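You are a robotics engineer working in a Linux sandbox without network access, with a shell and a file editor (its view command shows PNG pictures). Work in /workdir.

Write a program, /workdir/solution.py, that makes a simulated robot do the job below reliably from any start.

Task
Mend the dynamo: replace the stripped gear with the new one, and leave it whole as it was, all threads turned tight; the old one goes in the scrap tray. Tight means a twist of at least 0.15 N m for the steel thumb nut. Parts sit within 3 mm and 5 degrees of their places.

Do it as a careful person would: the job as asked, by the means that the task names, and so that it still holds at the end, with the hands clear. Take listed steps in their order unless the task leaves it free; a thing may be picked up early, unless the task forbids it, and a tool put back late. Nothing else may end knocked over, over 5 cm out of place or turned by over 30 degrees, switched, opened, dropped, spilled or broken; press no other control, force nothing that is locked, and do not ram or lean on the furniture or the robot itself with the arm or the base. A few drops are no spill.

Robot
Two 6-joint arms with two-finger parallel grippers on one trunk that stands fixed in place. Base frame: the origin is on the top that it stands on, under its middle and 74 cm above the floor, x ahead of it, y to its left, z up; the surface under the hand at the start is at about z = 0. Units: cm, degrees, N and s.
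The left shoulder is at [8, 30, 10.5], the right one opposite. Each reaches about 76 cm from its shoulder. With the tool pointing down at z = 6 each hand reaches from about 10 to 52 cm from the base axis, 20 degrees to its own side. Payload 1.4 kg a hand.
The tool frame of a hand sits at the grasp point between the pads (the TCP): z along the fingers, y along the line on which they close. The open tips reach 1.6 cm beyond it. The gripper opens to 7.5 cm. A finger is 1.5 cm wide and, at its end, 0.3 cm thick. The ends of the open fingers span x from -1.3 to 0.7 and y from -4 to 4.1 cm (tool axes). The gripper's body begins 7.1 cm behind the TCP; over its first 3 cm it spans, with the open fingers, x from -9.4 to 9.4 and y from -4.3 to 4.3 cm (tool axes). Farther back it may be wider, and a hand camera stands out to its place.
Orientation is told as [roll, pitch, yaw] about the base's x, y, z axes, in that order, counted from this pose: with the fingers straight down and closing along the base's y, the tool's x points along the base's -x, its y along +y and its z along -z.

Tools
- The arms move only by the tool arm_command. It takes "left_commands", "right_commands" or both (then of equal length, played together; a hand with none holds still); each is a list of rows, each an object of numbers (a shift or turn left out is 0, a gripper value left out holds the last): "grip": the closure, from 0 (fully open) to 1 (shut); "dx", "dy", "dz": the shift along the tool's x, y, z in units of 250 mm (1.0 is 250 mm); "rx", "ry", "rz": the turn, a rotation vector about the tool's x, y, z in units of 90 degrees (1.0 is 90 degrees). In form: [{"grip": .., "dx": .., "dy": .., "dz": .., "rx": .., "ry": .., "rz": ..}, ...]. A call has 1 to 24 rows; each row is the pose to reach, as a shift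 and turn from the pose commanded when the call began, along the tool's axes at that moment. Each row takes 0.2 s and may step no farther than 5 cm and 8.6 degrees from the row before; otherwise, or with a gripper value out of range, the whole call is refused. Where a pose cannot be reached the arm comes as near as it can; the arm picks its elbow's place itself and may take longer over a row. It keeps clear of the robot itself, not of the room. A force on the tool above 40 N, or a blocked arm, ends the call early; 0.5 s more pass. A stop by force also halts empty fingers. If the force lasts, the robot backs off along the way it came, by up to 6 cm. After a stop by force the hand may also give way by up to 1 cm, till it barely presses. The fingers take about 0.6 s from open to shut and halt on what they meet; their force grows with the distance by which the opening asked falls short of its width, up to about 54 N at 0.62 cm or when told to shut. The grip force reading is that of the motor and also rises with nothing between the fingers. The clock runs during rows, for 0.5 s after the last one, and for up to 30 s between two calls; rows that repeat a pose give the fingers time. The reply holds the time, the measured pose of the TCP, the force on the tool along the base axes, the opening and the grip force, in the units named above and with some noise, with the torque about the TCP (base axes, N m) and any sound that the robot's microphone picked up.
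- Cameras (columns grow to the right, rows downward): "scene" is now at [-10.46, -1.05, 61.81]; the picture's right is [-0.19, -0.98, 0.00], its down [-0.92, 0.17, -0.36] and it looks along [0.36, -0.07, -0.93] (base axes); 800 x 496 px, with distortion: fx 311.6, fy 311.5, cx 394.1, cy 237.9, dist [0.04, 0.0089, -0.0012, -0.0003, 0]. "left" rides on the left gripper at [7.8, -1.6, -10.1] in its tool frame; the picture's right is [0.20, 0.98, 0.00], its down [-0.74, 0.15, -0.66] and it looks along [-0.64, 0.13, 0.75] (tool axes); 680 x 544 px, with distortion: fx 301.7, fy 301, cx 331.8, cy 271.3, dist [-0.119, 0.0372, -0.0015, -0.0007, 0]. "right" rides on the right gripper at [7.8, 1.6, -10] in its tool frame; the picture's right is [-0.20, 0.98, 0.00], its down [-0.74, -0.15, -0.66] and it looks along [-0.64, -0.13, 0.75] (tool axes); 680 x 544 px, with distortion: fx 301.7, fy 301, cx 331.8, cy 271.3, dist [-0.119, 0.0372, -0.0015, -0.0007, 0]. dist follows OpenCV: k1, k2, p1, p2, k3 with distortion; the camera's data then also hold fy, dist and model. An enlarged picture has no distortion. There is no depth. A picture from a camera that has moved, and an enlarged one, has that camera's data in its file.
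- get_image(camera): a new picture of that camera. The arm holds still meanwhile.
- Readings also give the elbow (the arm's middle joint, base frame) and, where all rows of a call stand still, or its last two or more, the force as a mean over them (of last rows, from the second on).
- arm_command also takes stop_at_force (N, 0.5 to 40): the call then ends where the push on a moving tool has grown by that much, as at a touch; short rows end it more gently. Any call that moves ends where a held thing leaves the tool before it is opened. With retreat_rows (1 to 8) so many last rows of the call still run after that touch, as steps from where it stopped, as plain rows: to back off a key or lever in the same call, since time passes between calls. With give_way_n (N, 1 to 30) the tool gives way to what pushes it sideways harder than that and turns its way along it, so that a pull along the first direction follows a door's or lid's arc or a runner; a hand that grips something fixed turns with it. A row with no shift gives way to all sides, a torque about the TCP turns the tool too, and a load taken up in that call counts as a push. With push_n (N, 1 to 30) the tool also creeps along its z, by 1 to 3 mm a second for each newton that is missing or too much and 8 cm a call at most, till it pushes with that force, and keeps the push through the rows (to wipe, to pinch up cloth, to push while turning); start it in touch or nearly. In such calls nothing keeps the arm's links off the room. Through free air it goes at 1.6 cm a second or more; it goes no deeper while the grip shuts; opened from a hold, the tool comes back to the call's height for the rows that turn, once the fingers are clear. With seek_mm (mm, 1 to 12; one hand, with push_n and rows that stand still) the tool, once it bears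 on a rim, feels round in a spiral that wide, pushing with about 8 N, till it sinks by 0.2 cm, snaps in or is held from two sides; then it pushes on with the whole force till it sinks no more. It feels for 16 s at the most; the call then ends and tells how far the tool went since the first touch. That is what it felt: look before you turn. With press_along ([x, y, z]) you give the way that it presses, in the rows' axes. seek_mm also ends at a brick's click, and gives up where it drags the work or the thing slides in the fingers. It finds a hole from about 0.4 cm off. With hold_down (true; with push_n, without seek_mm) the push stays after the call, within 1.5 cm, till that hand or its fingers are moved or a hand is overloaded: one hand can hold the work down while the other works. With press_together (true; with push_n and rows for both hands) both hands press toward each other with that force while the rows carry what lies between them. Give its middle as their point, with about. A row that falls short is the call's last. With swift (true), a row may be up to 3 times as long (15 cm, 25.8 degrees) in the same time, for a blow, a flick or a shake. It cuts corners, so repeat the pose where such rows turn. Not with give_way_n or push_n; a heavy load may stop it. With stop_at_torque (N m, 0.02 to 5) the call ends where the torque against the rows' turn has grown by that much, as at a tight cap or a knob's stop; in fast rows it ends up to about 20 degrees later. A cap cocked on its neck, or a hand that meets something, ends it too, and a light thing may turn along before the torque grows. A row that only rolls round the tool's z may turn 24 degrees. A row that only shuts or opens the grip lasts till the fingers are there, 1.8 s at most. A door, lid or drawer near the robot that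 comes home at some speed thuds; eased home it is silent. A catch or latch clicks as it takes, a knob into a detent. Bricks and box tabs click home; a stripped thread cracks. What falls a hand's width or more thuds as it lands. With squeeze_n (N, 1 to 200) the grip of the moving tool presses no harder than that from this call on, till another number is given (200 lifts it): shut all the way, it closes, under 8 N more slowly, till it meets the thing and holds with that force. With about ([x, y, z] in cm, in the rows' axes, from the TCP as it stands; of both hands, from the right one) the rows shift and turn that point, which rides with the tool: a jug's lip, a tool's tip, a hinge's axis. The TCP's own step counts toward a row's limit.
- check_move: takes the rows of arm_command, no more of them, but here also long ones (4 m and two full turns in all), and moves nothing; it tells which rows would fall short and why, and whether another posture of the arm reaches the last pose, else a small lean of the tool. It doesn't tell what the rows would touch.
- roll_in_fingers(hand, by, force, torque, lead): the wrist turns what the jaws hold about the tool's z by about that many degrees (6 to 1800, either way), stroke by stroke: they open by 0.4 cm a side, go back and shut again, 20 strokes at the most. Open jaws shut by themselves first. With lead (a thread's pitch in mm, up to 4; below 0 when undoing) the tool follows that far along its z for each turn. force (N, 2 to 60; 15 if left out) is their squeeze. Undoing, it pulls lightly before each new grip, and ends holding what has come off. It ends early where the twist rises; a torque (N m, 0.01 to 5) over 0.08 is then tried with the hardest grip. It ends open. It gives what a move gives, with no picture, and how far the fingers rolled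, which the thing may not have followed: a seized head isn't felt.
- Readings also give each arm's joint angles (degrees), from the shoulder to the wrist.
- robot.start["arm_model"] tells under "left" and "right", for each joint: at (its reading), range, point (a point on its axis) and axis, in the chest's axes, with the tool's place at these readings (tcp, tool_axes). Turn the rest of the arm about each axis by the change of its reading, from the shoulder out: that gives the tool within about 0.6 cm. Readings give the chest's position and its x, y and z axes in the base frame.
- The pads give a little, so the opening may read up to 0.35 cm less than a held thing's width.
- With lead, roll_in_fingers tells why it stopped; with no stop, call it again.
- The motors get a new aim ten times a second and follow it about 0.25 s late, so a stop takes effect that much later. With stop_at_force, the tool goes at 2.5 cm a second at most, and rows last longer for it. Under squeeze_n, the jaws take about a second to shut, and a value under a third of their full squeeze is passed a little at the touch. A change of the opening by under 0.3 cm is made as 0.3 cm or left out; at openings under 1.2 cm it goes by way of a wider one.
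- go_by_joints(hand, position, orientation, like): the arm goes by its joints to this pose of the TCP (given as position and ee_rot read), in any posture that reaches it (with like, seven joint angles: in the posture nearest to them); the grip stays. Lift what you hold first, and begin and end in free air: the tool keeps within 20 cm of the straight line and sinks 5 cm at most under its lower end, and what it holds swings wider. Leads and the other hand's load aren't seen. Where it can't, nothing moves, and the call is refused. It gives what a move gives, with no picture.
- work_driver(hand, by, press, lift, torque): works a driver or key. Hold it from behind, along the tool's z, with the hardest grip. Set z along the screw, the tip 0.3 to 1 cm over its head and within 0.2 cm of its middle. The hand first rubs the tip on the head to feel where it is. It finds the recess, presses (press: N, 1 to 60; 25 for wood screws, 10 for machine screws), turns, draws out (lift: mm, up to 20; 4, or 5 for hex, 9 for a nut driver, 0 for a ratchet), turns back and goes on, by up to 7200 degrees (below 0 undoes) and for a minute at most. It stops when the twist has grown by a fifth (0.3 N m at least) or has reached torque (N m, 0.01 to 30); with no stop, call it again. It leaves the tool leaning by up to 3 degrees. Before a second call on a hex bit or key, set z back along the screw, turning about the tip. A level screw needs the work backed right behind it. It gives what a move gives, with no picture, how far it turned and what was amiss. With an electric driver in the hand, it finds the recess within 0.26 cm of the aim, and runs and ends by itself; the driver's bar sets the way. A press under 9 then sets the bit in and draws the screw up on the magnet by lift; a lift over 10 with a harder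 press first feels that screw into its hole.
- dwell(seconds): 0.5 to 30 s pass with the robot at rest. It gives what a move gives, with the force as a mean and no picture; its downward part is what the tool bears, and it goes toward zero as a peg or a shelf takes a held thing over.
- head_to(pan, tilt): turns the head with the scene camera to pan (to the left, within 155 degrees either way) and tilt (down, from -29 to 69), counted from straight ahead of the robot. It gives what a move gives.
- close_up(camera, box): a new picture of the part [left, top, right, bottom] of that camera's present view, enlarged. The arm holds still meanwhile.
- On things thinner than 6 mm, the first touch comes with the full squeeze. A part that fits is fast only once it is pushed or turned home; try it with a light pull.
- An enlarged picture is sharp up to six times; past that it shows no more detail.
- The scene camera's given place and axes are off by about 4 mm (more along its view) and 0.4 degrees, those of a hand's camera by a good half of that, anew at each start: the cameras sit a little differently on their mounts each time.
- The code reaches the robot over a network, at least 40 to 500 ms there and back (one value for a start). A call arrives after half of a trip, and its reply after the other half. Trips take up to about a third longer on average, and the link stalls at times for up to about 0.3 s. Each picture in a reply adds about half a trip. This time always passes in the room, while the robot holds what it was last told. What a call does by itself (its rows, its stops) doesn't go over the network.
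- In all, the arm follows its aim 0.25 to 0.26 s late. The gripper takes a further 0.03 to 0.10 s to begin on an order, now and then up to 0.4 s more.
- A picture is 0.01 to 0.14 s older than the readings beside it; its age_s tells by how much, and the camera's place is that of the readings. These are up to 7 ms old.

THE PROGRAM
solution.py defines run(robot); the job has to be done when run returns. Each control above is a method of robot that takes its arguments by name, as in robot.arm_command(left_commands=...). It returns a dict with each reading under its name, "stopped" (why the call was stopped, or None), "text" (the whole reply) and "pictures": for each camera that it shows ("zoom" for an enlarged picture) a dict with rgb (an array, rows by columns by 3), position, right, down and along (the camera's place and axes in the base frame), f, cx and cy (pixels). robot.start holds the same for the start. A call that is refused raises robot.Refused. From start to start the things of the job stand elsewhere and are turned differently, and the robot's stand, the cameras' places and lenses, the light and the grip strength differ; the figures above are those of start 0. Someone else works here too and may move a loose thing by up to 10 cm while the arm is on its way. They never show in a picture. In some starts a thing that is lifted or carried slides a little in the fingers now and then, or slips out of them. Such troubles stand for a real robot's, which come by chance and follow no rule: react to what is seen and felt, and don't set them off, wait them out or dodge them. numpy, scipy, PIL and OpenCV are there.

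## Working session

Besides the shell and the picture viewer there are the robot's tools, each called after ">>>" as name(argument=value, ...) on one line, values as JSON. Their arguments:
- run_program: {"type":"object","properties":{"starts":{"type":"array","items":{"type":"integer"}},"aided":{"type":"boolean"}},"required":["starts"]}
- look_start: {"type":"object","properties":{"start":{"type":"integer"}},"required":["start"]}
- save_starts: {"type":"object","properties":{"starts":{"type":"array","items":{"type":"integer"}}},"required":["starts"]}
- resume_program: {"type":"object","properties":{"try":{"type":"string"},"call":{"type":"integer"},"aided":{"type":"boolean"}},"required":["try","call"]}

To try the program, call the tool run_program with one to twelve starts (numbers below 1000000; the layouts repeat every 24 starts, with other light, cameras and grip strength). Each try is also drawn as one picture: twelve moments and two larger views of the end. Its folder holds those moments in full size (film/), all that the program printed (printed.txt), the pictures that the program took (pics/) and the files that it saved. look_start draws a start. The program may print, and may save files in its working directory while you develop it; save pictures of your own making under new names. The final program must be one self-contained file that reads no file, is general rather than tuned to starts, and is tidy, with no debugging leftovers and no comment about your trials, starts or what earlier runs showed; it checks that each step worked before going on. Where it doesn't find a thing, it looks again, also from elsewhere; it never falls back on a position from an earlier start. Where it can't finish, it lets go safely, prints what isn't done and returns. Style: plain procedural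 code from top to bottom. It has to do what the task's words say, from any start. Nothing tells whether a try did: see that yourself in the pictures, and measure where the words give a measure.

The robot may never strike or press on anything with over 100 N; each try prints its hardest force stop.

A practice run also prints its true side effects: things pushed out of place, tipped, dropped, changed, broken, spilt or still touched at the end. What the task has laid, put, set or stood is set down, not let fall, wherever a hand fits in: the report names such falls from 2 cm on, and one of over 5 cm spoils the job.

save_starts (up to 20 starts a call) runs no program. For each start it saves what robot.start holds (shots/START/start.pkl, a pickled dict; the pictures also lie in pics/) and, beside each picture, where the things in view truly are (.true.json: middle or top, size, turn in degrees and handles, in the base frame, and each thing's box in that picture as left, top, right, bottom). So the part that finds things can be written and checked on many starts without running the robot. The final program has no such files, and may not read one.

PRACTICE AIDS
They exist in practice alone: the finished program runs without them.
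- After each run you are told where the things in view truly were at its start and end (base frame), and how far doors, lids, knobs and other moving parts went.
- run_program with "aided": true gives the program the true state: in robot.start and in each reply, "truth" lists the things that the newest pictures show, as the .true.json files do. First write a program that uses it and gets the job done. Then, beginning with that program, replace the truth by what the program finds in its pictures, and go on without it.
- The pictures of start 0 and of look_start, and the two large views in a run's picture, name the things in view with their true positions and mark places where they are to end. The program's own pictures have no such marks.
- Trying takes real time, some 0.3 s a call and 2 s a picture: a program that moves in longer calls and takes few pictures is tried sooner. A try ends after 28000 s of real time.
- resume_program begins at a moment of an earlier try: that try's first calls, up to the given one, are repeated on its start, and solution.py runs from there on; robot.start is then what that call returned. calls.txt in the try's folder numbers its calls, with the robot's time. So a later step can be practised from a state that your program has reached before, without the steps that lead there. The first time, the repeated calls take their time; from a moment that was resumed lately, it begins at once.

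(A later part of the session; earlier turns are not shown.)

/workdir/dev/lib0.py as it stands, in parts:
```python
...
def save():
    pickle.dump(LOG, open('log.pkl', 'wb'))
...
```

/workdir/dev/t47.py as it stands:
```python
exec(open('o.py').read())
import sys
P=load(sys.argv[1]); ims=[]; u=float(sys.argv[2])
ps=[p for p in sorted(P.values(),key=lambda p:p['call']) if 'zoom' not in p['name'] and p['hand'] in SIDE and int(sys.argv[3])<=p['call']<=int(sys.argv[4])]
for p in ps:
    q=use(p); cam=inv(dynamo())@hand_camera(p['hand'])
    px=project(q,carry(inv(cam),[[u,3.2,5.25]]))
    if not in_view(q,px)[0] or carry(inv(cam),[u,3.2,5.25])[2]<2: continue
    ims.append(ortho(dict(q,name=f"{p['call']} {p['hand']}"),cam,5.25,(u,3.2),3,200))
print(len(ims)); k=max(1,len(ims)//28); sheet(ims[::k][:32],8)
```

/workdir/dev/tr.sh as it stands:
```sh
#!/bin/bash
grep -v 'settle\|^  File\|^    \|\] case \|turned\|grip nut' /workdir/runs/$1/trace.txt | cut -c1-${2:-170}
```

>>> run_program(starts=[62,63,64,65,66,67,72,73,74,77], aided=true)

```text
start 62: the program ran to its end; ended at 729 s after 435 calls; force stops 0; side effects: none; picture: runs/040_start62/film.png
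truly, at the start (base frame, cm): dynamo case middle [22.9, 10.3, 3.6], turned -90.0 degrees; large gear middle [22.9, 13.8, 5.7], turned -90.0 degrees; small gear middle [23.0, 5.7, 4.9], turned -90.0 degrees; new gear middle [21.0, 31.0, 1.3], turned 90.0 degrees; cover bar middle [22.9, 10.3, 6.2], turned -90.0 degrees; steel thumb nut middle [22.9, 20.3, 7.2], turned -90.0 degrees; steel thumb nut middle [23.0, 0.3, 7.2], turned -90.0 degrees; hand knob middle [22.9, 13.8, 7.8], turned -90.0 degrees; stripped gear middle [23.1, 8.8, 4.9], turned -81.0 degrees; scrap tray inside top [20.2, -11.8, 0.4], turned -166.0 degrees; spares tray middle [21.0, 31.0, 0.6], turned -90.0 degrees; dynamo leaflet middle [40.6, 6.9, 13.3], turned -89.0 degrees; scrap tray middle [20.2, -11.8, 1.2], turned -166.0 degrees; tape measure middle [65.0, -43.0, 3.3], turned -70.0 degrees; orange t-shirt middle [28.9, 64.7, 3.1], its own corners (two of the hem, then the upper outer ends) [[32.1, 65.8, 0.9], [29.5, 66.5, 0.1], [23.1, 73.3, 0.1], [31.6, 54.7, 0.2]], the middle of its top edge [24.5, 63.0, 0.2], 21% lying open; offcut bin middle [62.0, -58.0, 6.3], turned -90.0 degrees
truly, at the end (base frame, cm): dynamo case middle [23.0, 10.7, 3.6], turned -90.0 degrees; large gear middle [23.0, 14.2, 5.7], turned -81.0 degrees; small gear middle [22.9, 6.1, 4.9], turned -67.0 degrees; new gear middle [21.0, 31.0, 1.3], turned 90.0 degrees; cover bar middle [23.9, 27.0, 4.7], turned -81.0 degrees; steel thumb nut middle [26.5, 19.8, 4.5], turned -111.0 degrees; steel thumb nut middle [26.7, 1.5, 4.5], turned -83.0 degrees; hand knob middle [16.8, 44.4, 1.1], turned 1.0 degrees; stripped gear middle [23.1, 9.1, 4.9], turned -96.0 degrees; scrap tray inside top [20.2, -11.8, 0.4], turned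 -166.0 degrees; spares tray middle [21.0, 31.0, 0.6], turned -90.0 degrees; scrap tray middle [20.2, -11.8, 1.2], turned -166.0 degrees; dynamo leaflet middle [43.3, 7.0, 13.3], turned -95.0 degrees; orange t-shirt middle [28.9, 64.7, 3.1], its own corners (two of the hem, then the upper outer ends) [[32.1, 65.8, 0.9], [29.5, 66.5, 0.1], [23.1, 73.3, 0.1], [31.6, 54.7, 0.2]], the middle of its top edge [24.5, 63.0, 0.2], 21% lying open
the bar has slipped out of the left hand
the bar has slipped out of the left hand
FAILED 4 taking the cover bar off the bar could not be taken up

start 63: the program ran to its end; ended at 690 s after 341 calls; force stops 0; side effects: none; picture: runs/040_start63/film.png
truly, at the start (base frame, cm): dynamo case middle [14.6, 8.0, 3.6], turned -93.0 degrees; large gear middle [14.8, 11.5, 5.7], turned -93.0 degrees; new gear middle [21.0, 36.0, 1.3], turned 90.0 degrees; cover bar middle [14.6, 8.0, 6.2], turned -93.0 degrees; steel thumb nut middle [15.2, 17.9, 7.2], turned -93.0 degrees; steel thumb nut middle [14.1, -2.0, 7.2], turned -93.0 degrees; hand knob middle [14.8, 11.5, 7.8], turned -93.0 degrees; stripped gear middle [14.7, 6.4, 4.9], turned -84.0 degrees; scrap tray inside top [21.0, -12.5, 0.4], turned -90.0 degrees; spares tray middle [21.0, 36.0, 0.6], turned -90.0 degrees; dynamo leaflet middle [40.1, 7.4, 13.3], turned -95.0 degrees; tape measure middle [65.0, -38.0, 3.3], turned -70.0 degrees; scrap tray middle [21.0, -12.5, 1.2], turned -90.0 degrees; offcut bin middle [62.0, -53.0, 6.3], turned -90.0 degrees; orange t-shirt middle [28.9, 69.7, 3.1], its own corners (two of the hem, then the upper outer ends) [[32.1, 70.8, 0.9], [29.5, 71.5, 0.1], [23.1, 78.3, 0.1], [31.6, 59.7, 0.2]], the middle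 of its top edge [24.5, 68.0, 0.2], 21% lying open
truly, at the end (base frame, cm): dynamo case middle [14.5, 8.1, 3.6], turned -91.0 degrees; large gear middle [14.6, 11.6, 5.7], turned -90.0 degrees; small gear middle [14.4, 3.5, 4.9], turned -91.0 degrees; cover bar middle [16.2, 9.8, 6.1], turned -91.0 degrees; steel thumb nut middle [18.0, 17.2, 4.6], turned -52.0 degrees; steel thumb nut middle [18.4, -1.0, 4.5], turned -70.0 degrees; hand knob middle [18.2, 45.9, 1.1], turned 0.0 degrees; stripped gear middle [14.6, 6.6, 4.9], turned -82.0 degrees; scrap tray inside top [21.0, -12.5, 0.4], turned -90.0 degrees; dynamo leaflet middle [40.1, 7.4, 13.3], turned -95.0 degrees; scrap tray middle [21.0, -12.5, 1.2], turned -90.0 degrees; spares tray middle [21.0, 36.0, 0.6], turned -90.0 degrees
the bar has slipped out of the left hand
FAILED 4 taking the cover bar off the bar could not be taken up

start 64: the program ran to its end; ended at 1244 s after 661 calls; force stops 0; side effects: none; picture: runs/040_start64/film.png
truly, at the start (base frame, cm): dynamo case middle [19.1, 6.8, 3.6], turned -76.0 degrees; large gear middle [18.2, 10.2, 5.7], turned -76.0 degrees; new gear middle [21.0, 31.0, 1.3], turned 90.0 degrees; cover bar middle [19.1, 6.8, 6.2], turned -76.0 degrees; steel thumb nut middle [16.6, 16.5, 7.2], turned -76.0 degrees; steel thumb nut middle [21.5, -2.9, 7.2], turned -76.0 degrees; hand knob middle [18.2, 10.2, 7.8], turned -76.0 degrees; stripped gear middle [19.6, 5.4, 4.9], turned -67.0 degrees; scrap tray inside top [22.3, -15.1, 0.4], turned -93.0 degrees; spares tray middle [21.0, 31.0, 0.6], turned -90.0 degrees; dynamo leaflet middle [40.2, 6.4, 13.3], turned -89.0 degrees; scrap tray middle [22.3, -15.1, 1.2], turned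 -93.0 degrees; tape measure middle [65.0, -43.0, 3.3], turned -70.0 degrees; orange t-shirt middle [28.9, 64.7, 3.1], its own corners (two of the hem, then the upper outer ends) [[32.1, 65.8, 0.9], [29.5, 66.5, 0.1], [23.1, 73.3, 0.1], [31.6, 54.7, 0.2]], the middle of its top edge [24.5, 63.0, 0.2], 21% lying open; offcut bin middle [62.0, -58.0, 6.3], turned -90.0 degrees
truly, at the end (base frame, cm): dynamo case middle [18.9, 6.8, 3.6], turned -77.0 degrees; large gear middle [18.1, 10.2, 5.7], turned -77.0 degrees; new gear middle [19.2, 5.3, 4.9], turned -35.0 degrees; cover bar middle [18.9, 6.8, 6.2], turned -77.0 degrees; steel thumb nut middle [16.7, 16.6, 7.2], turned -16.0 degrees; steel thumb nut middle [21.1, -2.9, 7.2], turned 89.0 degrees; hand knob middle [18.1, 10.2, 7.8], turned -77.0 degrees; stripped gear middle [22.1, -15.7, 1.3], turned -150.0 degrees; scrap tray inside top [22.3, -15.1, 0.4], turned -93.0 degrees; spares tray middle [21.0, 31.0, 0.6], turned -90.0 degrees; scrap tray middle [22.3, -15.1, 1.2], turned -93.0 degrees; dynamo leaflet middle [40.2, 6.4, 13.3], turned -89.0 degrees; orange t-shirt middle [28.9, 64.7, 3.1], its own corners (two of the hem, then the upper outer ends) [[32.1, 65.8, 0.9], [29.5, 66.5, 0.1], [23.1, 73.3, 0.1], [31.6, 54.7, 0.2]], the middle of its top edge [24.5, 63.0, 0.2], 21% lying open
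the bar has slipped out of the left hand
the bar has slipped out of the left hand
ALL DONE

start 65: the program ran to its end; ended at 1357 s after 879 calls; force stops 0; side effects: none; picture: runs/040_start65/film.png
truly, at the start (base frame, cm): dynamo case middle [19.2, 7.2, 3.6], turned -84.0 degrees; large gear middle [18.9, 10.7, 5.7], turned -84.0 degrees; new gear middle [21.0, 31.0, 1.3], turned 90.0 degrees; cover bar middle [19.2, 7.2, 6.2], turned -84.0 degrees; steel thumb nut middle [18.2, 17.2, 7.2], turned -84.0 degrees; steel thumb nut middle [20.2, -2.7, 7.2], turned -84.0 degrees; hand knob middle [18.9, 10.7, 7.8], turned -84.0 degrees; stripped gear middle [19.5, 5.7, 4.9], turned -75.0 degrees; scrap tray inside top [22.7, -18.0, 0.4], turned -93.0 degrees; spares tray middle [21.0, 31.0, 0.6], turned -90.0 degrees; scrap tray middle [22.7, -18.0, 1.2], turned -93.0 degrees; dynamo leaflet middle [39.8, -1.9, 13.3], turned -90.0 degrees; tape measure middle [65.0, -43.0, 3.3], turned -70.0 degrees; offcut bin middle [62.0, -58.0, 6.3], turned -90.0 degrees; orange t-shirt middle [28.9, 64.7, 3.1], its own corners (two of the hem, then the upper outer ends) [[32.1, 65.8, 0.9], [29.5, 66.5, 0.1], [23.1, 73.3, 0.1], [31.6, 54.7, 0.2]], the middle of its top edge [24.5, 63.0, 0.2], 21% lying open; magnifying glass middle [63.0, 66.0, 0.9], turned -65.0 degrees
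truly, at the end (base frame, cm): dynamo case middle [19.0, 7.5, 3.6], turned -84.0 degrees; large gear middle [18.6, 11.0, 5.7], turned -84.0 degrees; new gear middle [19.1, 6.0, 4.9], turned -57.0 degrees; cover bar middle [19.0, 7.5, 6.2], turned -85.0 degrees; steel thumb nut middle [18.0, 17.4, 7.2], turned -47.0 degrees; steel thumb nut middle [20.0, -2.4, 7.2], turned 76.0 degrees; hand knob middle [18.6, 11.0, 7.8], turned -84.0 degrees; stripped gear middle [22.2, -18.2, 1.3], turned -155.0 degrees; scrap tray inside top [22.7, -18.0, 0.4], turned -93.0 degrees; spares tray middle [21.0, 31.1, 0.6], turned -91.0 degrees; scrap tray middle [22.7, -18.0, 1.2], turned -93.0 degrees; dynamo leaflet middle [40.4, -1.9, 13.3], turned -90.0 degrees; orange t-shirt middle [28.9, 64.7, 3.1], its own corners (two of the hem, then the upper outer ends) [[32.1, 65.8, 0.9], [29.5, 66.5, 0.1], [23.1, 73.3, 0.1], [31.6, 54.7, 0.2]], the middle of its top edge [24.5, 63.0, 0.2], 21% lying open
the bar has slipped out of the left hand
the bar has slipped out of the left hand
the bar has slipped out of the left hand
ALL DONE

start 66: the program ran to its end; ended at 1153 s after 750 calls; force stops 0; side effects: none; picture: runs/040_start66/film.png
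truly, at the start (base frame, cm): dynamo case middle [20.0, 9.0, 3.6], turned -97.0 degrees; large gear middle [20.4, 12.5, 5.7], turned -97.0 degrees; new gear middle [21.0, 31.0, 1.3], turned 90.0 degrees; cover bar middle [20.0, 9.0, 6.2], turned -97.0 degrees; steel thumb nut middle [21.2, 18.9, 7.2], turned -97.0 degrees; steel thumb nut middle [18.8, -0.9, 7.2], turned -97.0 degrees; hand knob middle [20.4, 12.5, 7.8], turned -97.0 degrees; stripped gear middle [19.9, 7.5, 4.9], turned -88.0 degrees; scrap tray inside top [21.0, -17.5, 0.4], turned -90.0 degrees; spares tray middle [21.0, 31.0, 0.6], turned -90.0 degrees; scrap tray middle [21.0, -17.5, 1.2], turned -90.0 degrees; dynamo leaflet middle [38.5, -1.2, 13.3], turned -89.0 degrees; tape measure middle [65.0, -43.0, 3.3], turned -70.0 degrees; offcut bin middle [62.0, -58.0, 6.3], turned -90.0 degrees; orange t-shirt middle [28.9, 64.7, 3.1], its own corners (two of the hem, then the upper outer ends) [[32.1, 65.8, 0.9], [29.5, 66.5, 0.1], [23.1, 73.3, 0.1], [31.6, 54.7, 0.2]], the middle of its top edge [24.5, 63.0, 0.2], 21% lying open; magnifying glass middle [63.0, 66.0, 0.9], turned -65.0 degrees
truly, at the end (base frame, cm): dynamo case middle [19.8, 9.2, 3.6], turned -94.0 degrees; large gear middle [20.1, 12.7, 5.7], turned -107.0 degrees; new gear middle [19.7, 7.7, 4.9], turned -29.0 degrees; cover bar middle [19.8, 9.3, 6.2], turned -94.0 degrees; steel thumb nut middle [20.5, 19.2, 7.2], turned -78.0 degrees; steel thumb nut middle [19.1, -0.7, 7.2], turned 80.0 degrees; hand knob middle [20.1, 12.7, 7.8], turned -94.0 degrees; stripped gear middle [21.0, -18.6, 1.3], turned -151.0 degrees; scrap tray inside top [21.0, -17.5, 0.4], turned -90.0 degrees; spares tray middle [21.0, 31.0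, 0.6], turned -90.0 degrees; scrap tray middle [21.0, -17.5, 1.2], turned -90.0 degrees; dynamo leaflet middle [39.0, -1.2, 13.3], turned -90.0 degrees; orange t-shirt middle [28.9, 64.7, 3.1], its own corners (two of the hem, then the upper outer ends) [[32.1, 65.8, 0.9], [29.5, 66.5, 0.1], [23.1, 73.3, 0.1], [31.6, 54.7, 0.2]], the middle of its top edge [24.5, 63.0, 0.2], 21% lying open
the bar has slipped out of the left hand
the bar has slipped out of the left hand
ALL DONE

start 67: the program ran to its end; ended at 958 s after 649 calls; force stops 0; side effects: none; picture: runs/040_start67/film.png
truly, at the start (base frame, cm): dynamo case middle [12.7, 5.7, 3.6], turned -91.0 degrees; large gear middle [12.7, 9.2, 5.7], turned -91.0 degrees; new gear middle [21.0, 31.0, 1.3], turned 90.0 degrees; cover bar middle [12.7, 5.7, 6.2], turned -91.0 degrees; steel thumb nut middle [12.8, 15.7, 7.2], turned -91.0 degrees; steel thumb nut middle [12.6, -4.3, 7.2], turned -91.0 degrees; hand knob middle [12.7, 9.2, 7.8], turned -91.0 degrees; stripped gear middle [12.8, 4.2, 4.9], turned -82.0 degrees; scrap tray inside top [21.8, -20.6, 0.4], turned -93.0 degrees; spares tray middle [21.0, 31.0, 0.6], turned -90.0 degrees; scrap tray middle [21.8, -20.6, 1.2], turned -93.0 degrees; dynamo leaflet middle [40.1, 8.0, 13.3], turned -92.0 degrees; tape measure middle [65.0, -43.0, 3.3], turned -70.0 degrees; orange t-shirt middle [28.9, 64.7, 3.1], its own corners (two of the hem, then the upper outer ends) [[32.1, 65.8, 0.9], [29.5, 66.5, 0.1], [23.1, 73.3, 0.1], [31.6, 54.7, 0.2]], the middle of its top edge [24.5, 63.0, 0.2], 21% lying open; offcut bin middle [62.0, -58.0, 6.3], turned -90.0 degrees
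truly, at the end (base frame, cm): dynamo case middle [12.9, 6.2, 3.6], turned -90.0 degrees; large gear middle [12.9, 9.7, 5.7], turned -90.0 degrees; new gear middle [12.9, 4.7, 4.9], turned -46.0 degrees; cover bar middle [12.9, 6.3, 6.2], turned -90.0 degrees; steel thumb nut middle [14.9, 15.2, 4.5], turned -56.0 degrees; steel thumb nut middle [16.6, -2.9, 4.5], turned -60.0 degrees; hand knob middle [14.0, 46.1, 1.1], turned -57.0 degrees; stripped gear middle [20.9, -21.3, 1.3], turned 155.0 degrees; scrap tray inside top [21.8, -20.6, 0.4], turned -93.0 degrees; scrap tray middle [21.8, -20.6, 1.2], turned -93.0 degrees; spares tray middle [21.0, 31.0, 0.6], turned -90.0 degrees; dynamo leaflet middle [40.1, 8.0, 13.3], turned -92.0 degrees
the bar has slipped out of the left hand
the bar has slipped out of the left hand
the bar has slipped out of the left hand
FAILED 8 screwing the left nut tight the nut could not be taken up

start 72: the program ran to its end; ended at 1119 s after 692 calls; force stops 0; side effects: none; picture: runs/040_start72/film.png
truly, at the start (base frame, cm): dynamo case middle [19.1, 4.2, 3.6], turned -77.0 degrees; large gear middle [18.4, 7.7, 5.7], turned -77.0 degrees; new gear middle [21.0, 31.0, 1.3], turned 90.0 degrees; cover bar middle [19.1, 4.2, 6.2], turned -77.0 degrees; steel thumb nut middle [16.9, 14.0, 7.2], turned -77.0 degrees; steel thumb nut middle [21.3, -5.5, 7.2], turned -77.0 degrees; hand knob middle [18.4, 7.7, 7.8], turned -77.0 degrees; stripped gear middle [19.6, 2.8, 4.9], turned -68.0 degrees; scrap tray inside top [21.4, -21.1, 0.4], turned -90.0 degrees; spares tray middle [21.0, 31.0, 0.6], turned -90.0 degrees; scrap tray middle [21.4, -21.1, 1.2], turned -90.0 degrees; dynamo leaflet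 middle [39.5, 0.1, 13.3], turned -91.0 degrees; tape measure middle [65.0, -43.0, 3.3], turned -70.0 degrees; offcut bin middle [62.0, -58.0, 6.3], turned -90.0 degrees; orange t-shirt middle [28.9, 64.7, 3.1], its own corners (two of the hem, then the upper outer ends) [[32.1, 65.8, 0.9], [29.5, 66.5, 0.1], [23.1, 73.3, 0.1], [31.6, 54.7, 0.2]], the middle of its top edge [24.5, 63.0, 0.2], 21% lying open; magnifying glass middle [63.0, 66.0, 0.9], turned -65.0 degrees
truly, at the end (base frame, cm): dynamo case middle [19.0, 4.4, 3.6], turned -77.0 degrees; large gear middle [18.2, 7.8, 5.7], turned -78.0 degrees; small gear middle [20.0, -0.1, 4.9], turned -77.0 degrees; new gear middle [19.3, 2.9, 4.9], turned -33.0 degrees; cover bar middle [15.3, 2.7, 6.2], turned -54.0 degrees; steel thumb nut middle [16.8, 14.2, 7.2], turned -28.0 degrees; steel thumb nut middle [21.2, -5.3, 7.2], turned 107.0 degrees; hand knob middle [18.2, 7.8, 7.8], turned -78.0 degrees; stripped gear middle [20.8, -20.9, 1.3], turned 156.0 degrees; scrap tray inside top [21.4, -21.1, 0.4], turned -90.0 degrees; spares tray middle [21.0, 31.0, 0.6], turned -90.0 degrees; scrap tray middle [21.4, -21.1, 1.2], turned -90.0 degrees; dynamo leaflet middle [39.5, 0.1, 13.3], turned -91.0 degrees; orange t-shirt middle [28.9, 64.7, 3.1], its own corners (two of the hem, then the upper outer ends) [[32.1, 65.8, 0.9], [29.5, 66.5, 0.1], [23.1, 73.3, 0.1], [31.6, 54.7, 0.2]], the middle of its top edge [24.5, 63.0, 0.2], 21% lying open
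the bar has slipped out of the left hand
the bar has slipped out of the left hand
ALL DONE

start 73: the program ran to its end; ended at 1007 s after 634 calls; force stops 0; side effects: none; picture: runs/040_start73/film.png
truly, at the start (base frame, cm): dynamo case middle [20.4, 4.7, 3.6], turned -101.0 degrees; large gear middle [21.1, 8.1, 5.7], turned -101.0 degrees; new gear middle [21.0, 31.0, 1.3], turned 90.0 degrees; cover bar middle [20.4, 4.7, 6.2], turned -101.0 degrees; steel thumb nut middle [22.2, 14.5, 7.2], turned -101.0 degrees; steel thumb nut middle [18.6, -5.2, 7.2], turned -101.0 degrees; hand knob middle [21.1, 8.1, 7.8], turned -101.0 degrees; stripped gear middle [20.3, 3.1, 4.9], turned -92.0 degrees; scrap tray inside top [21.9, -17.4, 0.4], turned -88.0 degrees; spares tray middle [21.0, 31.0, 0.6], turned -90.0 degrees; dynamo leaflet middle [39.6, 11.8, 13.3], turned -89.0 degrees; scrap tray middle [21.9, -17.4, 1.2], turned -88.0 degrees; tape measure middle [65.0, -43.0, 3.3], turned -70.0 degrees; orange t-shirt middle [28.9, 64.7, 3.1], its own corners (two of the hem, then the upper outer ends) [[32.1, 65.8, 0.9], [29.5, 66.5, 0.1], [23.1, 73.3, 0.1], [31.6, 54.7, 0.2]], the middle of its top edge [24.5, 63.0, 0.2], 21% lying open; offcut bin middle [62.0, -58.0, 6.3], turned -90.0 degrees
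truly, at the end (base frame, cm): dynamo case middle [20.5, 4.8, 3.6], turned -99.0 degrees; large gear middle [21.1, 8.3, 5.7], turned -100.0 degrees; new gear middle [20.3, 3.3, 4.9], turned -55.0 degrees; cover bar middle [20.5, 4.8, 6.2], turned -100.0 degrees; steel thumb nut middle [22.2, 14.7, 7.2], turned -103.0 degrees; steel thumb nut middle [18.9, -5.0, 7.2], turned 87.0 degrees; hand knob middle [21.1, 8.3, 7.8], turned -99.0 degrees; stripped gear middle [22.0, -18.3, 1.3], turned -155.0 degrees; scrap tray inside top [21.9, -17.4, 0.4], turned -88.0 degrees; spares tray middle [21.0, 31.0, 0.6], turned -90.0 degrees; scrap tray middle [21.9, -17.4, 1.2], turned -88.0 degrees; dynamo leaflet middle [42.5, 11.6, 13.3], turned -93.0 degrees; orange t-shirt middle [28.9, 64.7, 3.1], its own corners (two of the hem, then the upper outer ends) [[32.1, 65.8, 0.9], [29.5, 66.5, 0.1], [23.1, 73.3, 0.1], [31.6, 54.7, 0.2]], the middle of its top edge [24.5, 63.0, 0.2], 21% lying open
the bar has slipped out of the left hand
the bar has slipped out of the left hand
ALL DONE

start 74: the program ran to its end; ended at 1066 s after 615 calls; force stops 0; side effects: none; picture: runs/040_start74/film.png
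truly, at the start (base frame, cm): dynamo case middle [17.8, 4.3, 3.6], turned -81.0 degrees; large gear middle [17.3, 7.8, 5.7], turned -81.0 degrees; new gear middle [21.0, 31.0, 1.3], turned 90.0 degrees; cover bar middle [17.8, 4.3, 6.2], turned -81.0 degrees; steel thumb nut middle [16.2, 14.2, 7.2], turned -81.0 degrees; steel thumb nut middle [19.4, -5.5, 7.2], turned -81.0 degrees; hand knob middle [17.3, 7.8, 7.8], turned -81.0 degrees; stripped gear middle [18.2, 2.8, 4.9], turned -72.0 degrees; scrap tray inside top [21.5, -19.1, 0.4], turned -87.0 degrees; spares tray middle [21.0, 31.0, 0.6], turned -90.0 degrees; scrap tray middle [21.5, -19.1, 1.2], turned -87.0 degrees; dynamo leaflet middle [40.0, 0.8, 13.3], turned -87.0 degrees; tape measure middle [65.0, -43.0, 3.3], turned -70.0 degrees; offcut bin middle [62.0, -58.0, 6.3], turned -90.0 degrees; orange t-shirt middle [28.9, 64.7, 3.1], its own corners (two of the hem, then the upper outer ends) [[32.1, 65.8, 0.9], [29.5, 66.5, 0.1], [23.1, 73.3, 0.1], [31.6, 54.7, 0.2]], the middle of its top edge [24.5, 63.0, 0.2], 21% lying open; magnifying glass middle [63.0, 66.0, 0.9], turned -65.0 degrees
truly, at the end (base frame, cm): dynamo case middle [17.7, 4.3, 3.6], turned -81.0 degrees; large gear middle [17.1, 7.7, 5.7], turned -81.0 degrees; new gear middle [17.9, 2.8, 4.9], turned -37.0 degrees; cover bar middle [17.7, 4.2, 6.2], turned -81.0 degrees; steel thumb nut middle [16.1, 14.1, 7.2], turned -45.0 degrees; steel thumb nut middle [19.3, -5.6, 7.2], turned 108.0 degrees; hand knob middle [17.1, 7.7, 7.8], turned -141.0 degrees; stripped gear middle [21.2, -19.2, 1.3], turned -154.0 degrees; scrap tray inside top [21.5, -19.1, 0.4], turned -87.0 degrees; spares tray middle [21.0, 31.0, 0.6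], turned -90.0 degrees; scrap tray middle [21.5, -19.1, 1.2], turned -87.0 degrees; dynamo leaflet middle [40.0, 0.8, 13.3], turned -87.0 degrees; orange t-shirt middle [28.9, 64.7, 3.1], its own corners (two of the hem, then the upper outer ends) [[32.1, 65.8, 0.9], [29.5, 66.5, 0.1], [23.1, 73.3, 0.1], [31.6, 54.7, 0.2]], the middle of its top edge [24.5, 63.0, 0.2], 21% lying open
the bar has slipped out of the left hand
the bar has slipped out of the left hand
ALL DONE

start 77: the program ran to its end; ended at 1204 s after 659 calls; force stops 0; side effects: none; picture: runs/040_start77/film.png
truly, at the start (base frame, cm): dynamo case middle [18.4, 9.3, 3.6], turned -77.0 degrees; large gear middle [17.7, 12.7, 5.7], turned -77.0 degrees; new gear middle [21.0, 31.0, 1.3], turned 90.0 degrees; cover bar middle [18.4, 9.3, 6.2], turned -77.0 degrees; steel thumb nut middle [16.2, 19.1, 7.2], turned -77.0 degrees; steel thumb nut middle [20.7, -0.4, 7.2], turned -77.0 degrees; hand knob middle [17.7, 12.7, 7.8], turned -77.0 degrees; stripped gear middle [18.9, 7.9, 4.9], turned -68.0 degrees; scrap tray inside top [16.9, -11.8, 0.4], turned -3.0 degrees; spares tray middle [21.0, 31.0, 0.6], turned -90.0 degrees; dynamo leaflet middle [40.1, -1.9, 13.3], turned -89.0 degrees; tape measure middle [65.0, -43.0, 3.3], turned -70.0 degrees; scrap tray middle [16.9, -11.8, 1.2], turned -3.0 degrees; offcut bin middle [62.0, -58.0, 6.3], turned -90.0 degrees; orange t-shirt middle [28.9, 64.7, 3.1], its own corners (two of the hem, then the upper outer ends) [[32.1, 65.8, 0.9], [29.5, 66.5, 0.1], [23.1, 73.3, 0.1], [31.6, 54.7, 0.2]], the middle of its top edge [24.5, 63.0, 0.2], 21% lying open; magnifying glass middle [63.0, 66.0, 0.9], turned -65.0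 degrees
truly, at the end (base frame, cm): dynamo case middle [18.2, 8.2, 3.6], turned -75.0 degrees; large gear middle [17.3, 11.5, 5.7], turned -75.0 degrees; new gear middle [18.6, 6.7, 4.9], turned -30.0 degrees; cover bar middle [18.2, 8.2, 6.2], turned -75.0 degrees; steel thumb nut middle [15.6, 17.8, 7.2], turned -19.0 degrees; steel thumb nut middle [20.8, -1.5, 7.2], turned 81.0 degrees; hand knob middle [17.3, 11.5, 7.8], turned -75.0 degrees; stripped gear middle [16.2, -12.5, 1.3], turned -131.0 degrees; scrap tray inside top [16.9, -11.8, 0.4], turned -3.0 degrees; spares tray middle [21.0, 31.0, 0.6], turned -90.0 degrees; scrap tray middle [16.9, -11.8, 1.2], turned -3.0 degrees; dynamo leaflet middle [40.1, -1.9, 13.3], turned -89.0 degrees; orange t-shirt middle [28.9, 64.7, 3.1], its own corners (two of the hem, then the upper outer ends) [[32.1, 65.8, 0.9], [29.5, 66.5, 0.1], [23.1, 73.3, 0.1], [31.6, 54.7, 0.2]], the middle of its top edge [24.5, 63.0, 0.2], 21% lying open
the bar has slipped out of the left hand
the bar has slipped out of the left hand
the bar has slipped out of the left hand
the bar has slipped out of the left hand
ALL DONE
```

```bash
cd /workdir/dev; ./tr.sh 040_start72 150 | sed -n '/===== 7/,/===== 9/p' | grep -v "spot \|room"; ls ../runs/040_start72/film
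```

```text
[299 502s w665] ===== 7 putting the cover bar back
[306 511s w674] closely bar 1.0 [ 32.22  45.     0.06   0.04  -0.08 -44.47]
[308 515s w678]   lower 0.1 [-3.1, -2.5, 5.3] True
[309 517s w679]   grip bar 3.12 43.3
[312 519s w683] in hand bar 0.99 0.88 [ 0.02  0.07 -0.14 -0.02  0.05 -0.13]
[319 528s w692] INJECTED left bar [21.9 20.3 11.1] 0 ([22.9, 19.2, 1.0], 4)
[332 542s w714] inspect bar 0.73 [22.7  19.15  1.45] 3 ([22.9, 19.2, 1.0], 4)
[337 556s w724] closely bar 1.0 [ 22.69  19.23   0.75   2.53   2.95 -72.06]
[339 560s w727]   lower 2.2 [0.4, -0.5, 0.3] False
[340 562s w728]   grip bar 0.0 41.8
[353 577s w752] inspect bar 0.78 [22.62 19.2   1.4 ] 3 ([22.9, 19.2, 1.0], 4)
[358 591s w762] closely bar 1.0 [ 22.67  19.21   0.72   2.6    2.99 -72.12]
[360 594s w766]   lower 2.2 [-2.5, 1.0, 0.3] False
[361 597s w768]   grip bar 0.0 21.0
[374 612s w796] inspect bar 0.79 [22.68 19.14  1.46] 3 ([22.9, 19.2, 1.0], 4)
[379 626s w809] closely bar 1.0 [ 22.7   19.23   0.76   2.42   2.43 -71.99]
[381 629s w815]   lower 3.2 [0.0, 0.0, 1.3] False
[382 632s w819]   grip bar 0.0 41.1
[395 647s w851] inspect bar 0.8 [22.76 19.29  1.4 ] 3 ([22.9, 19.2, 1.0], 4)
[400 662s w866] closely bar 1.0 [ 22.76  19.21   0.82   2.53   3.09 -72.2 ]
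[402 666s w871]   lower -0.04 [-0.1, 0.9, 0.7] True
[403 668s w873]   grip bar 3.16 43.0
[410 680s w891]   lower 0.85 [-0.2, -0.6, 1.1] False
[411 681s w893]   lower 0.82 [-1.4, -0.8, 0.6] False
[420 688s w903] closely bar 0.87 [ 32.58  44.55   0.13   0.64   0.28 -45.11]
[422 693s w907]   lower 0.2 [3.0, 0.4, 5.8] True
[423 695s w909]   grip bar 3.12 42.1
[426 697s w914] in hand bar 0.98 0.91 [-0.35  0.06 -0.13  0.03 -0.04  0.34]
[432 704s w927] in hand bar 0.88 0.86 [-0.36  0.05 -0.08 -0.09  0.16  0.36]
[436 706s w932] in hand bar 0.88 0.88 [-0.36  0.05 -0.08 -0.22  0.17  0.34]
[438 708s w936]   hover [[-0.02, -0.08, -0.01], [-0.02, -0.05, -0.12]] [-0.   0.3  0.1]
[440 710s w940]   hover [[0.05, 0.06, 0.01], [0.05, 0.04, 0.02]] [-0.1 -0.  -0.1]
[442 713s w944]   hover [[-0.06, -0.07, -0.11], [-0.06, 0.0, -0.07]] [-0.1 -0.1  0.2]
[444 715s w947]   hover [[0.02, 0.08, 0.14], [0.02, -0.02, 0.08]] [ 0.1  0.2 -0.3]
[446 717s w951]   hover [[-0.03, -0.06, -0.01], [-0.03, -0.1, -0.08]] [-0.2  0.2 -0.1]
[448 719s w955]   hover [[0.05, -0.0, -0.06], [0.05, 0.07, -0.04]] [ 0.1 -0.   0.2]
[449 723s w960]   lower 0.27 [0.0, 1.5, -1.0] False
[451 723s w963] in hand bar 0.88 0.81 [-0.36  0.05 -0.07 -0.26  0.24  0.31]
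[452 723s w964] threaded bar [ 0.05  0.01  5.99 -0.02 -0.02  0.28] [0.0, 1.5, -1.0]
[458 727s w971] on axis bar 0.94 [ 0.02 -0.01  0.01 -0.02  0.    0.31]
[458 727s w971] ===== 8 screwing the left nut tight
[470 739s w986] closely nut 0.6 [19.08 13.92  3.86 -0.08  0.15 12.82]
[472 744s w990]   lower -0.03 [0.5, 0.4, 1.4] True
[475 748s w998] raised 77 [-9.41 -0.    0.07]
[476 748s w999] in hand nut 1 0.68 [ 0.03  0.06  0.11  0.08 -0.04  0.19]
[479 752s w1008] in hand nut 1 0.92 [0.02 0.06 0.12 0.09 0.25 0.18]
[482 753s w1014] in hand nut 1 0.88 [0.02 0.06 0.12 0.1  0.24 0.17]
[484 755s w1018]   hover [[0.09, 0.16, -0.06]] [-0.5 -0.3 -0.1]
[486 758s w1023]   hover [[-0.06, -0.03, -0.01]] [-0.   0.3 -0.3]
[488 760s w1027]   hover [[-0.02, -0.02, -0.0]] [ 0.1 -0.1  0. ]
[489 761s w1031]   lower 0.29 [0.0, -1.2, 1.3] False
[491 766s w1041] starting at [-10.    -0.08   8.86] [ 0.1  0.  23.9] F [-1.6, 1.7, 6.2] T [-0.07, -0.1, 0.09] w 2.44 21.5  
[493 770s w1053] starting at [-10.09   0.1    8.87] [ -0.2   0.2 -99.8] F [0.1, 0.0, 3.8] T [-0.17, 0.01, 0.06] w 2.44 21.3  
[495 771s w1059] RESPOT None
[496 771s w1064] SCENE [ 18.79    4.195 -77.388]
[498 774s w1069] raised 84 [-10.08   0.09   0.19]
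[498 774s w1069] pulled 0.6 gap 0.07 [-0.2, -0.5, -8.3]
[545 884s w1270] twists [0.2, 0.36, 0.55]
[551 890s w1278] on axis nut 0.94 [-0.06  0.01 -0.    0.09 -0.34  2.01]
[553 894s w1282] ===== 9 screwing the right nut tight
00_0s.png
01_43s.png
02_85s.png
03_125s.png
04_192s.png
05_271s.png
06_347s.png
07_481s.png
08_664s.png
09_815s.png
10_959s.png
11_1119s.png
```

View /workdir/runs/040_start72/film.png

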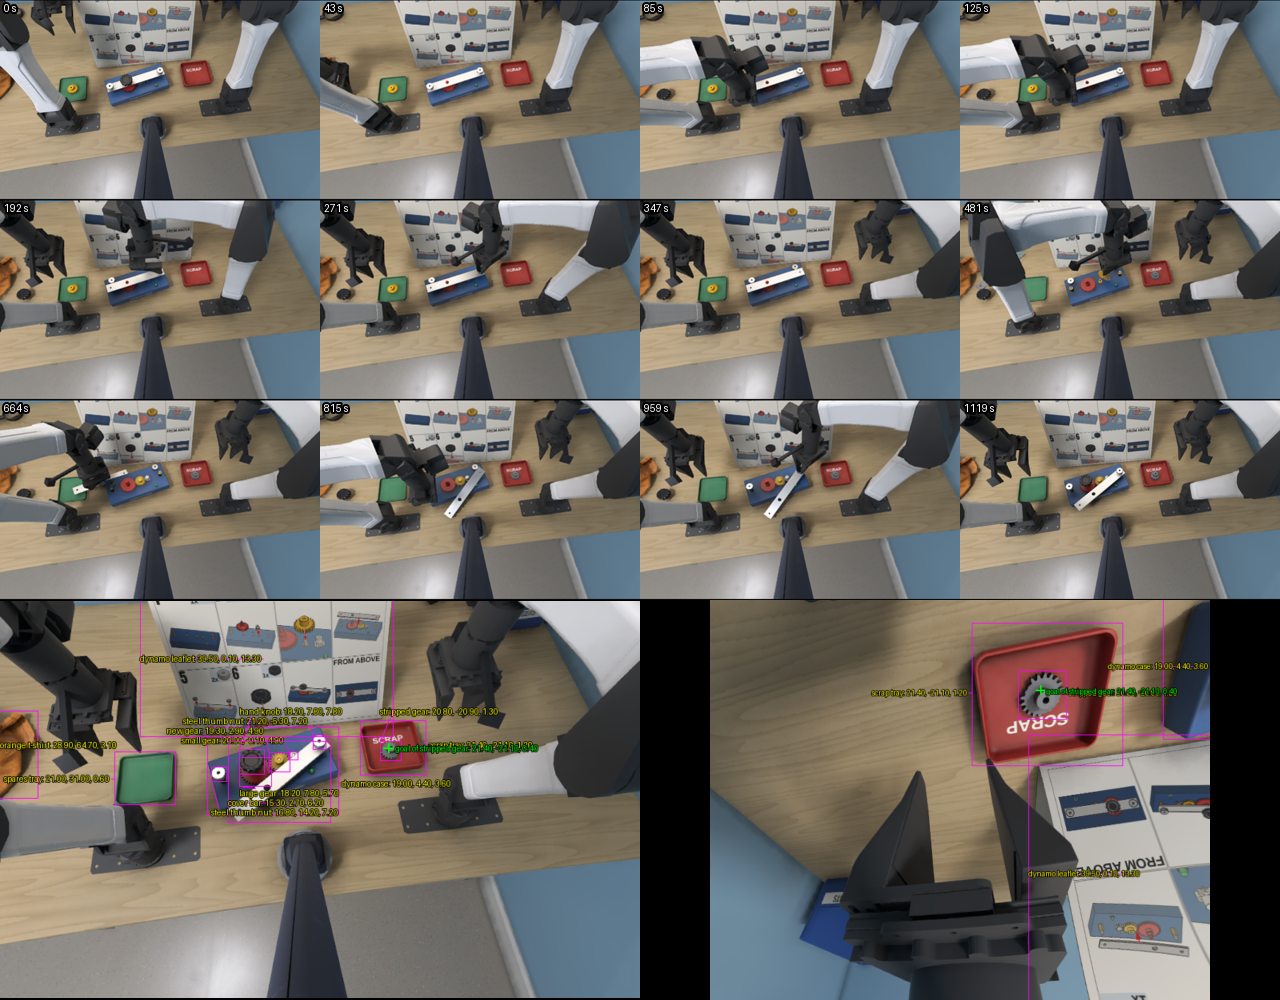

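```bash
cd /workdir/dev; python3 t47.py 040_start72 -9 85 472; cp /tmp/a.png /tmp/b.png; python3 t47.py 040_start67 -9 85 600; python3 -c "
from PIL import Image
a,b=Image.open('/tmp/b.png'),Image.open('/tmp/a.png'); W=Image.new('RGB',(1600,a.height+b.height)); W.paste(a,(0,0)); W.paste(b,(0,a.height)); W.resize((1200,W.height*3//4)).save('/tmp/a.png')"; grep -h "=====\|INJECTED" ../runs/040_start72/trace.txt ../runs/040_start67/trace.txt | cut -c1-100
```

```text
66
90
[0 0s w0] ===== 0 finding the dynamo and the new gear
[11 16s w18] ===== 1 taking the knob off
[32 46s w51] ===== 2 taking the left nut off
[101 186s w234] ===== 3 taking the right nut off
[180 347s w472] ===== 4 taking the cover bar off
[200 374s w500] INJECTED left bar [20.   9.8 11.1] -14 ([20.4, 10.5, 5.3], 3)
[238 432s w561] ===== 5 putting the stripped gear in the scrap tray
[261 462s w604] ===== 6 fitting the new gear
[299 502s w665] ===== 7 putting the cover bar back
[319 528s w692] INJECTED left bar [21.9 20.3 11.1] 0 ([22.9, 19.2, 1.0], 4)
[458 727s w971] ===== 8 screwing the left nut tight
[553 894s w1282] ===== 9 screwing the right nut tight
[650 1070s w1542] ===== 10 pressing the knob on
[0 0s w0] ===== 0 finding the dynamo and the new gear
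[15 19s w20] ===== 1 taking the knob off
[38 52s w52] ===== 2 taking the left nut off
[137 221s w272] ===== 3 taking the right nut off
[217 384s w495] ===== 4 taking the cover bar off
[237 412s w520] INJECTED left bar [20.6 18.8 11. ] 0 ([20.2, 18.7, 1.0], 4)
[333 572s w701] ===== 5 putting the stripped gear in the scrap tray
[359 603s w740] ===== 6 fitting the new gear
[400 646s w812] ===== 7 putting the cover bar back
[419 670s w846] INJECTED left bar [23.8 36.7 11.2] 0 ([23.9, 36.4, 1.5], 0)
[502 775s w1001] ===== 8 screwing the left nut tight
```

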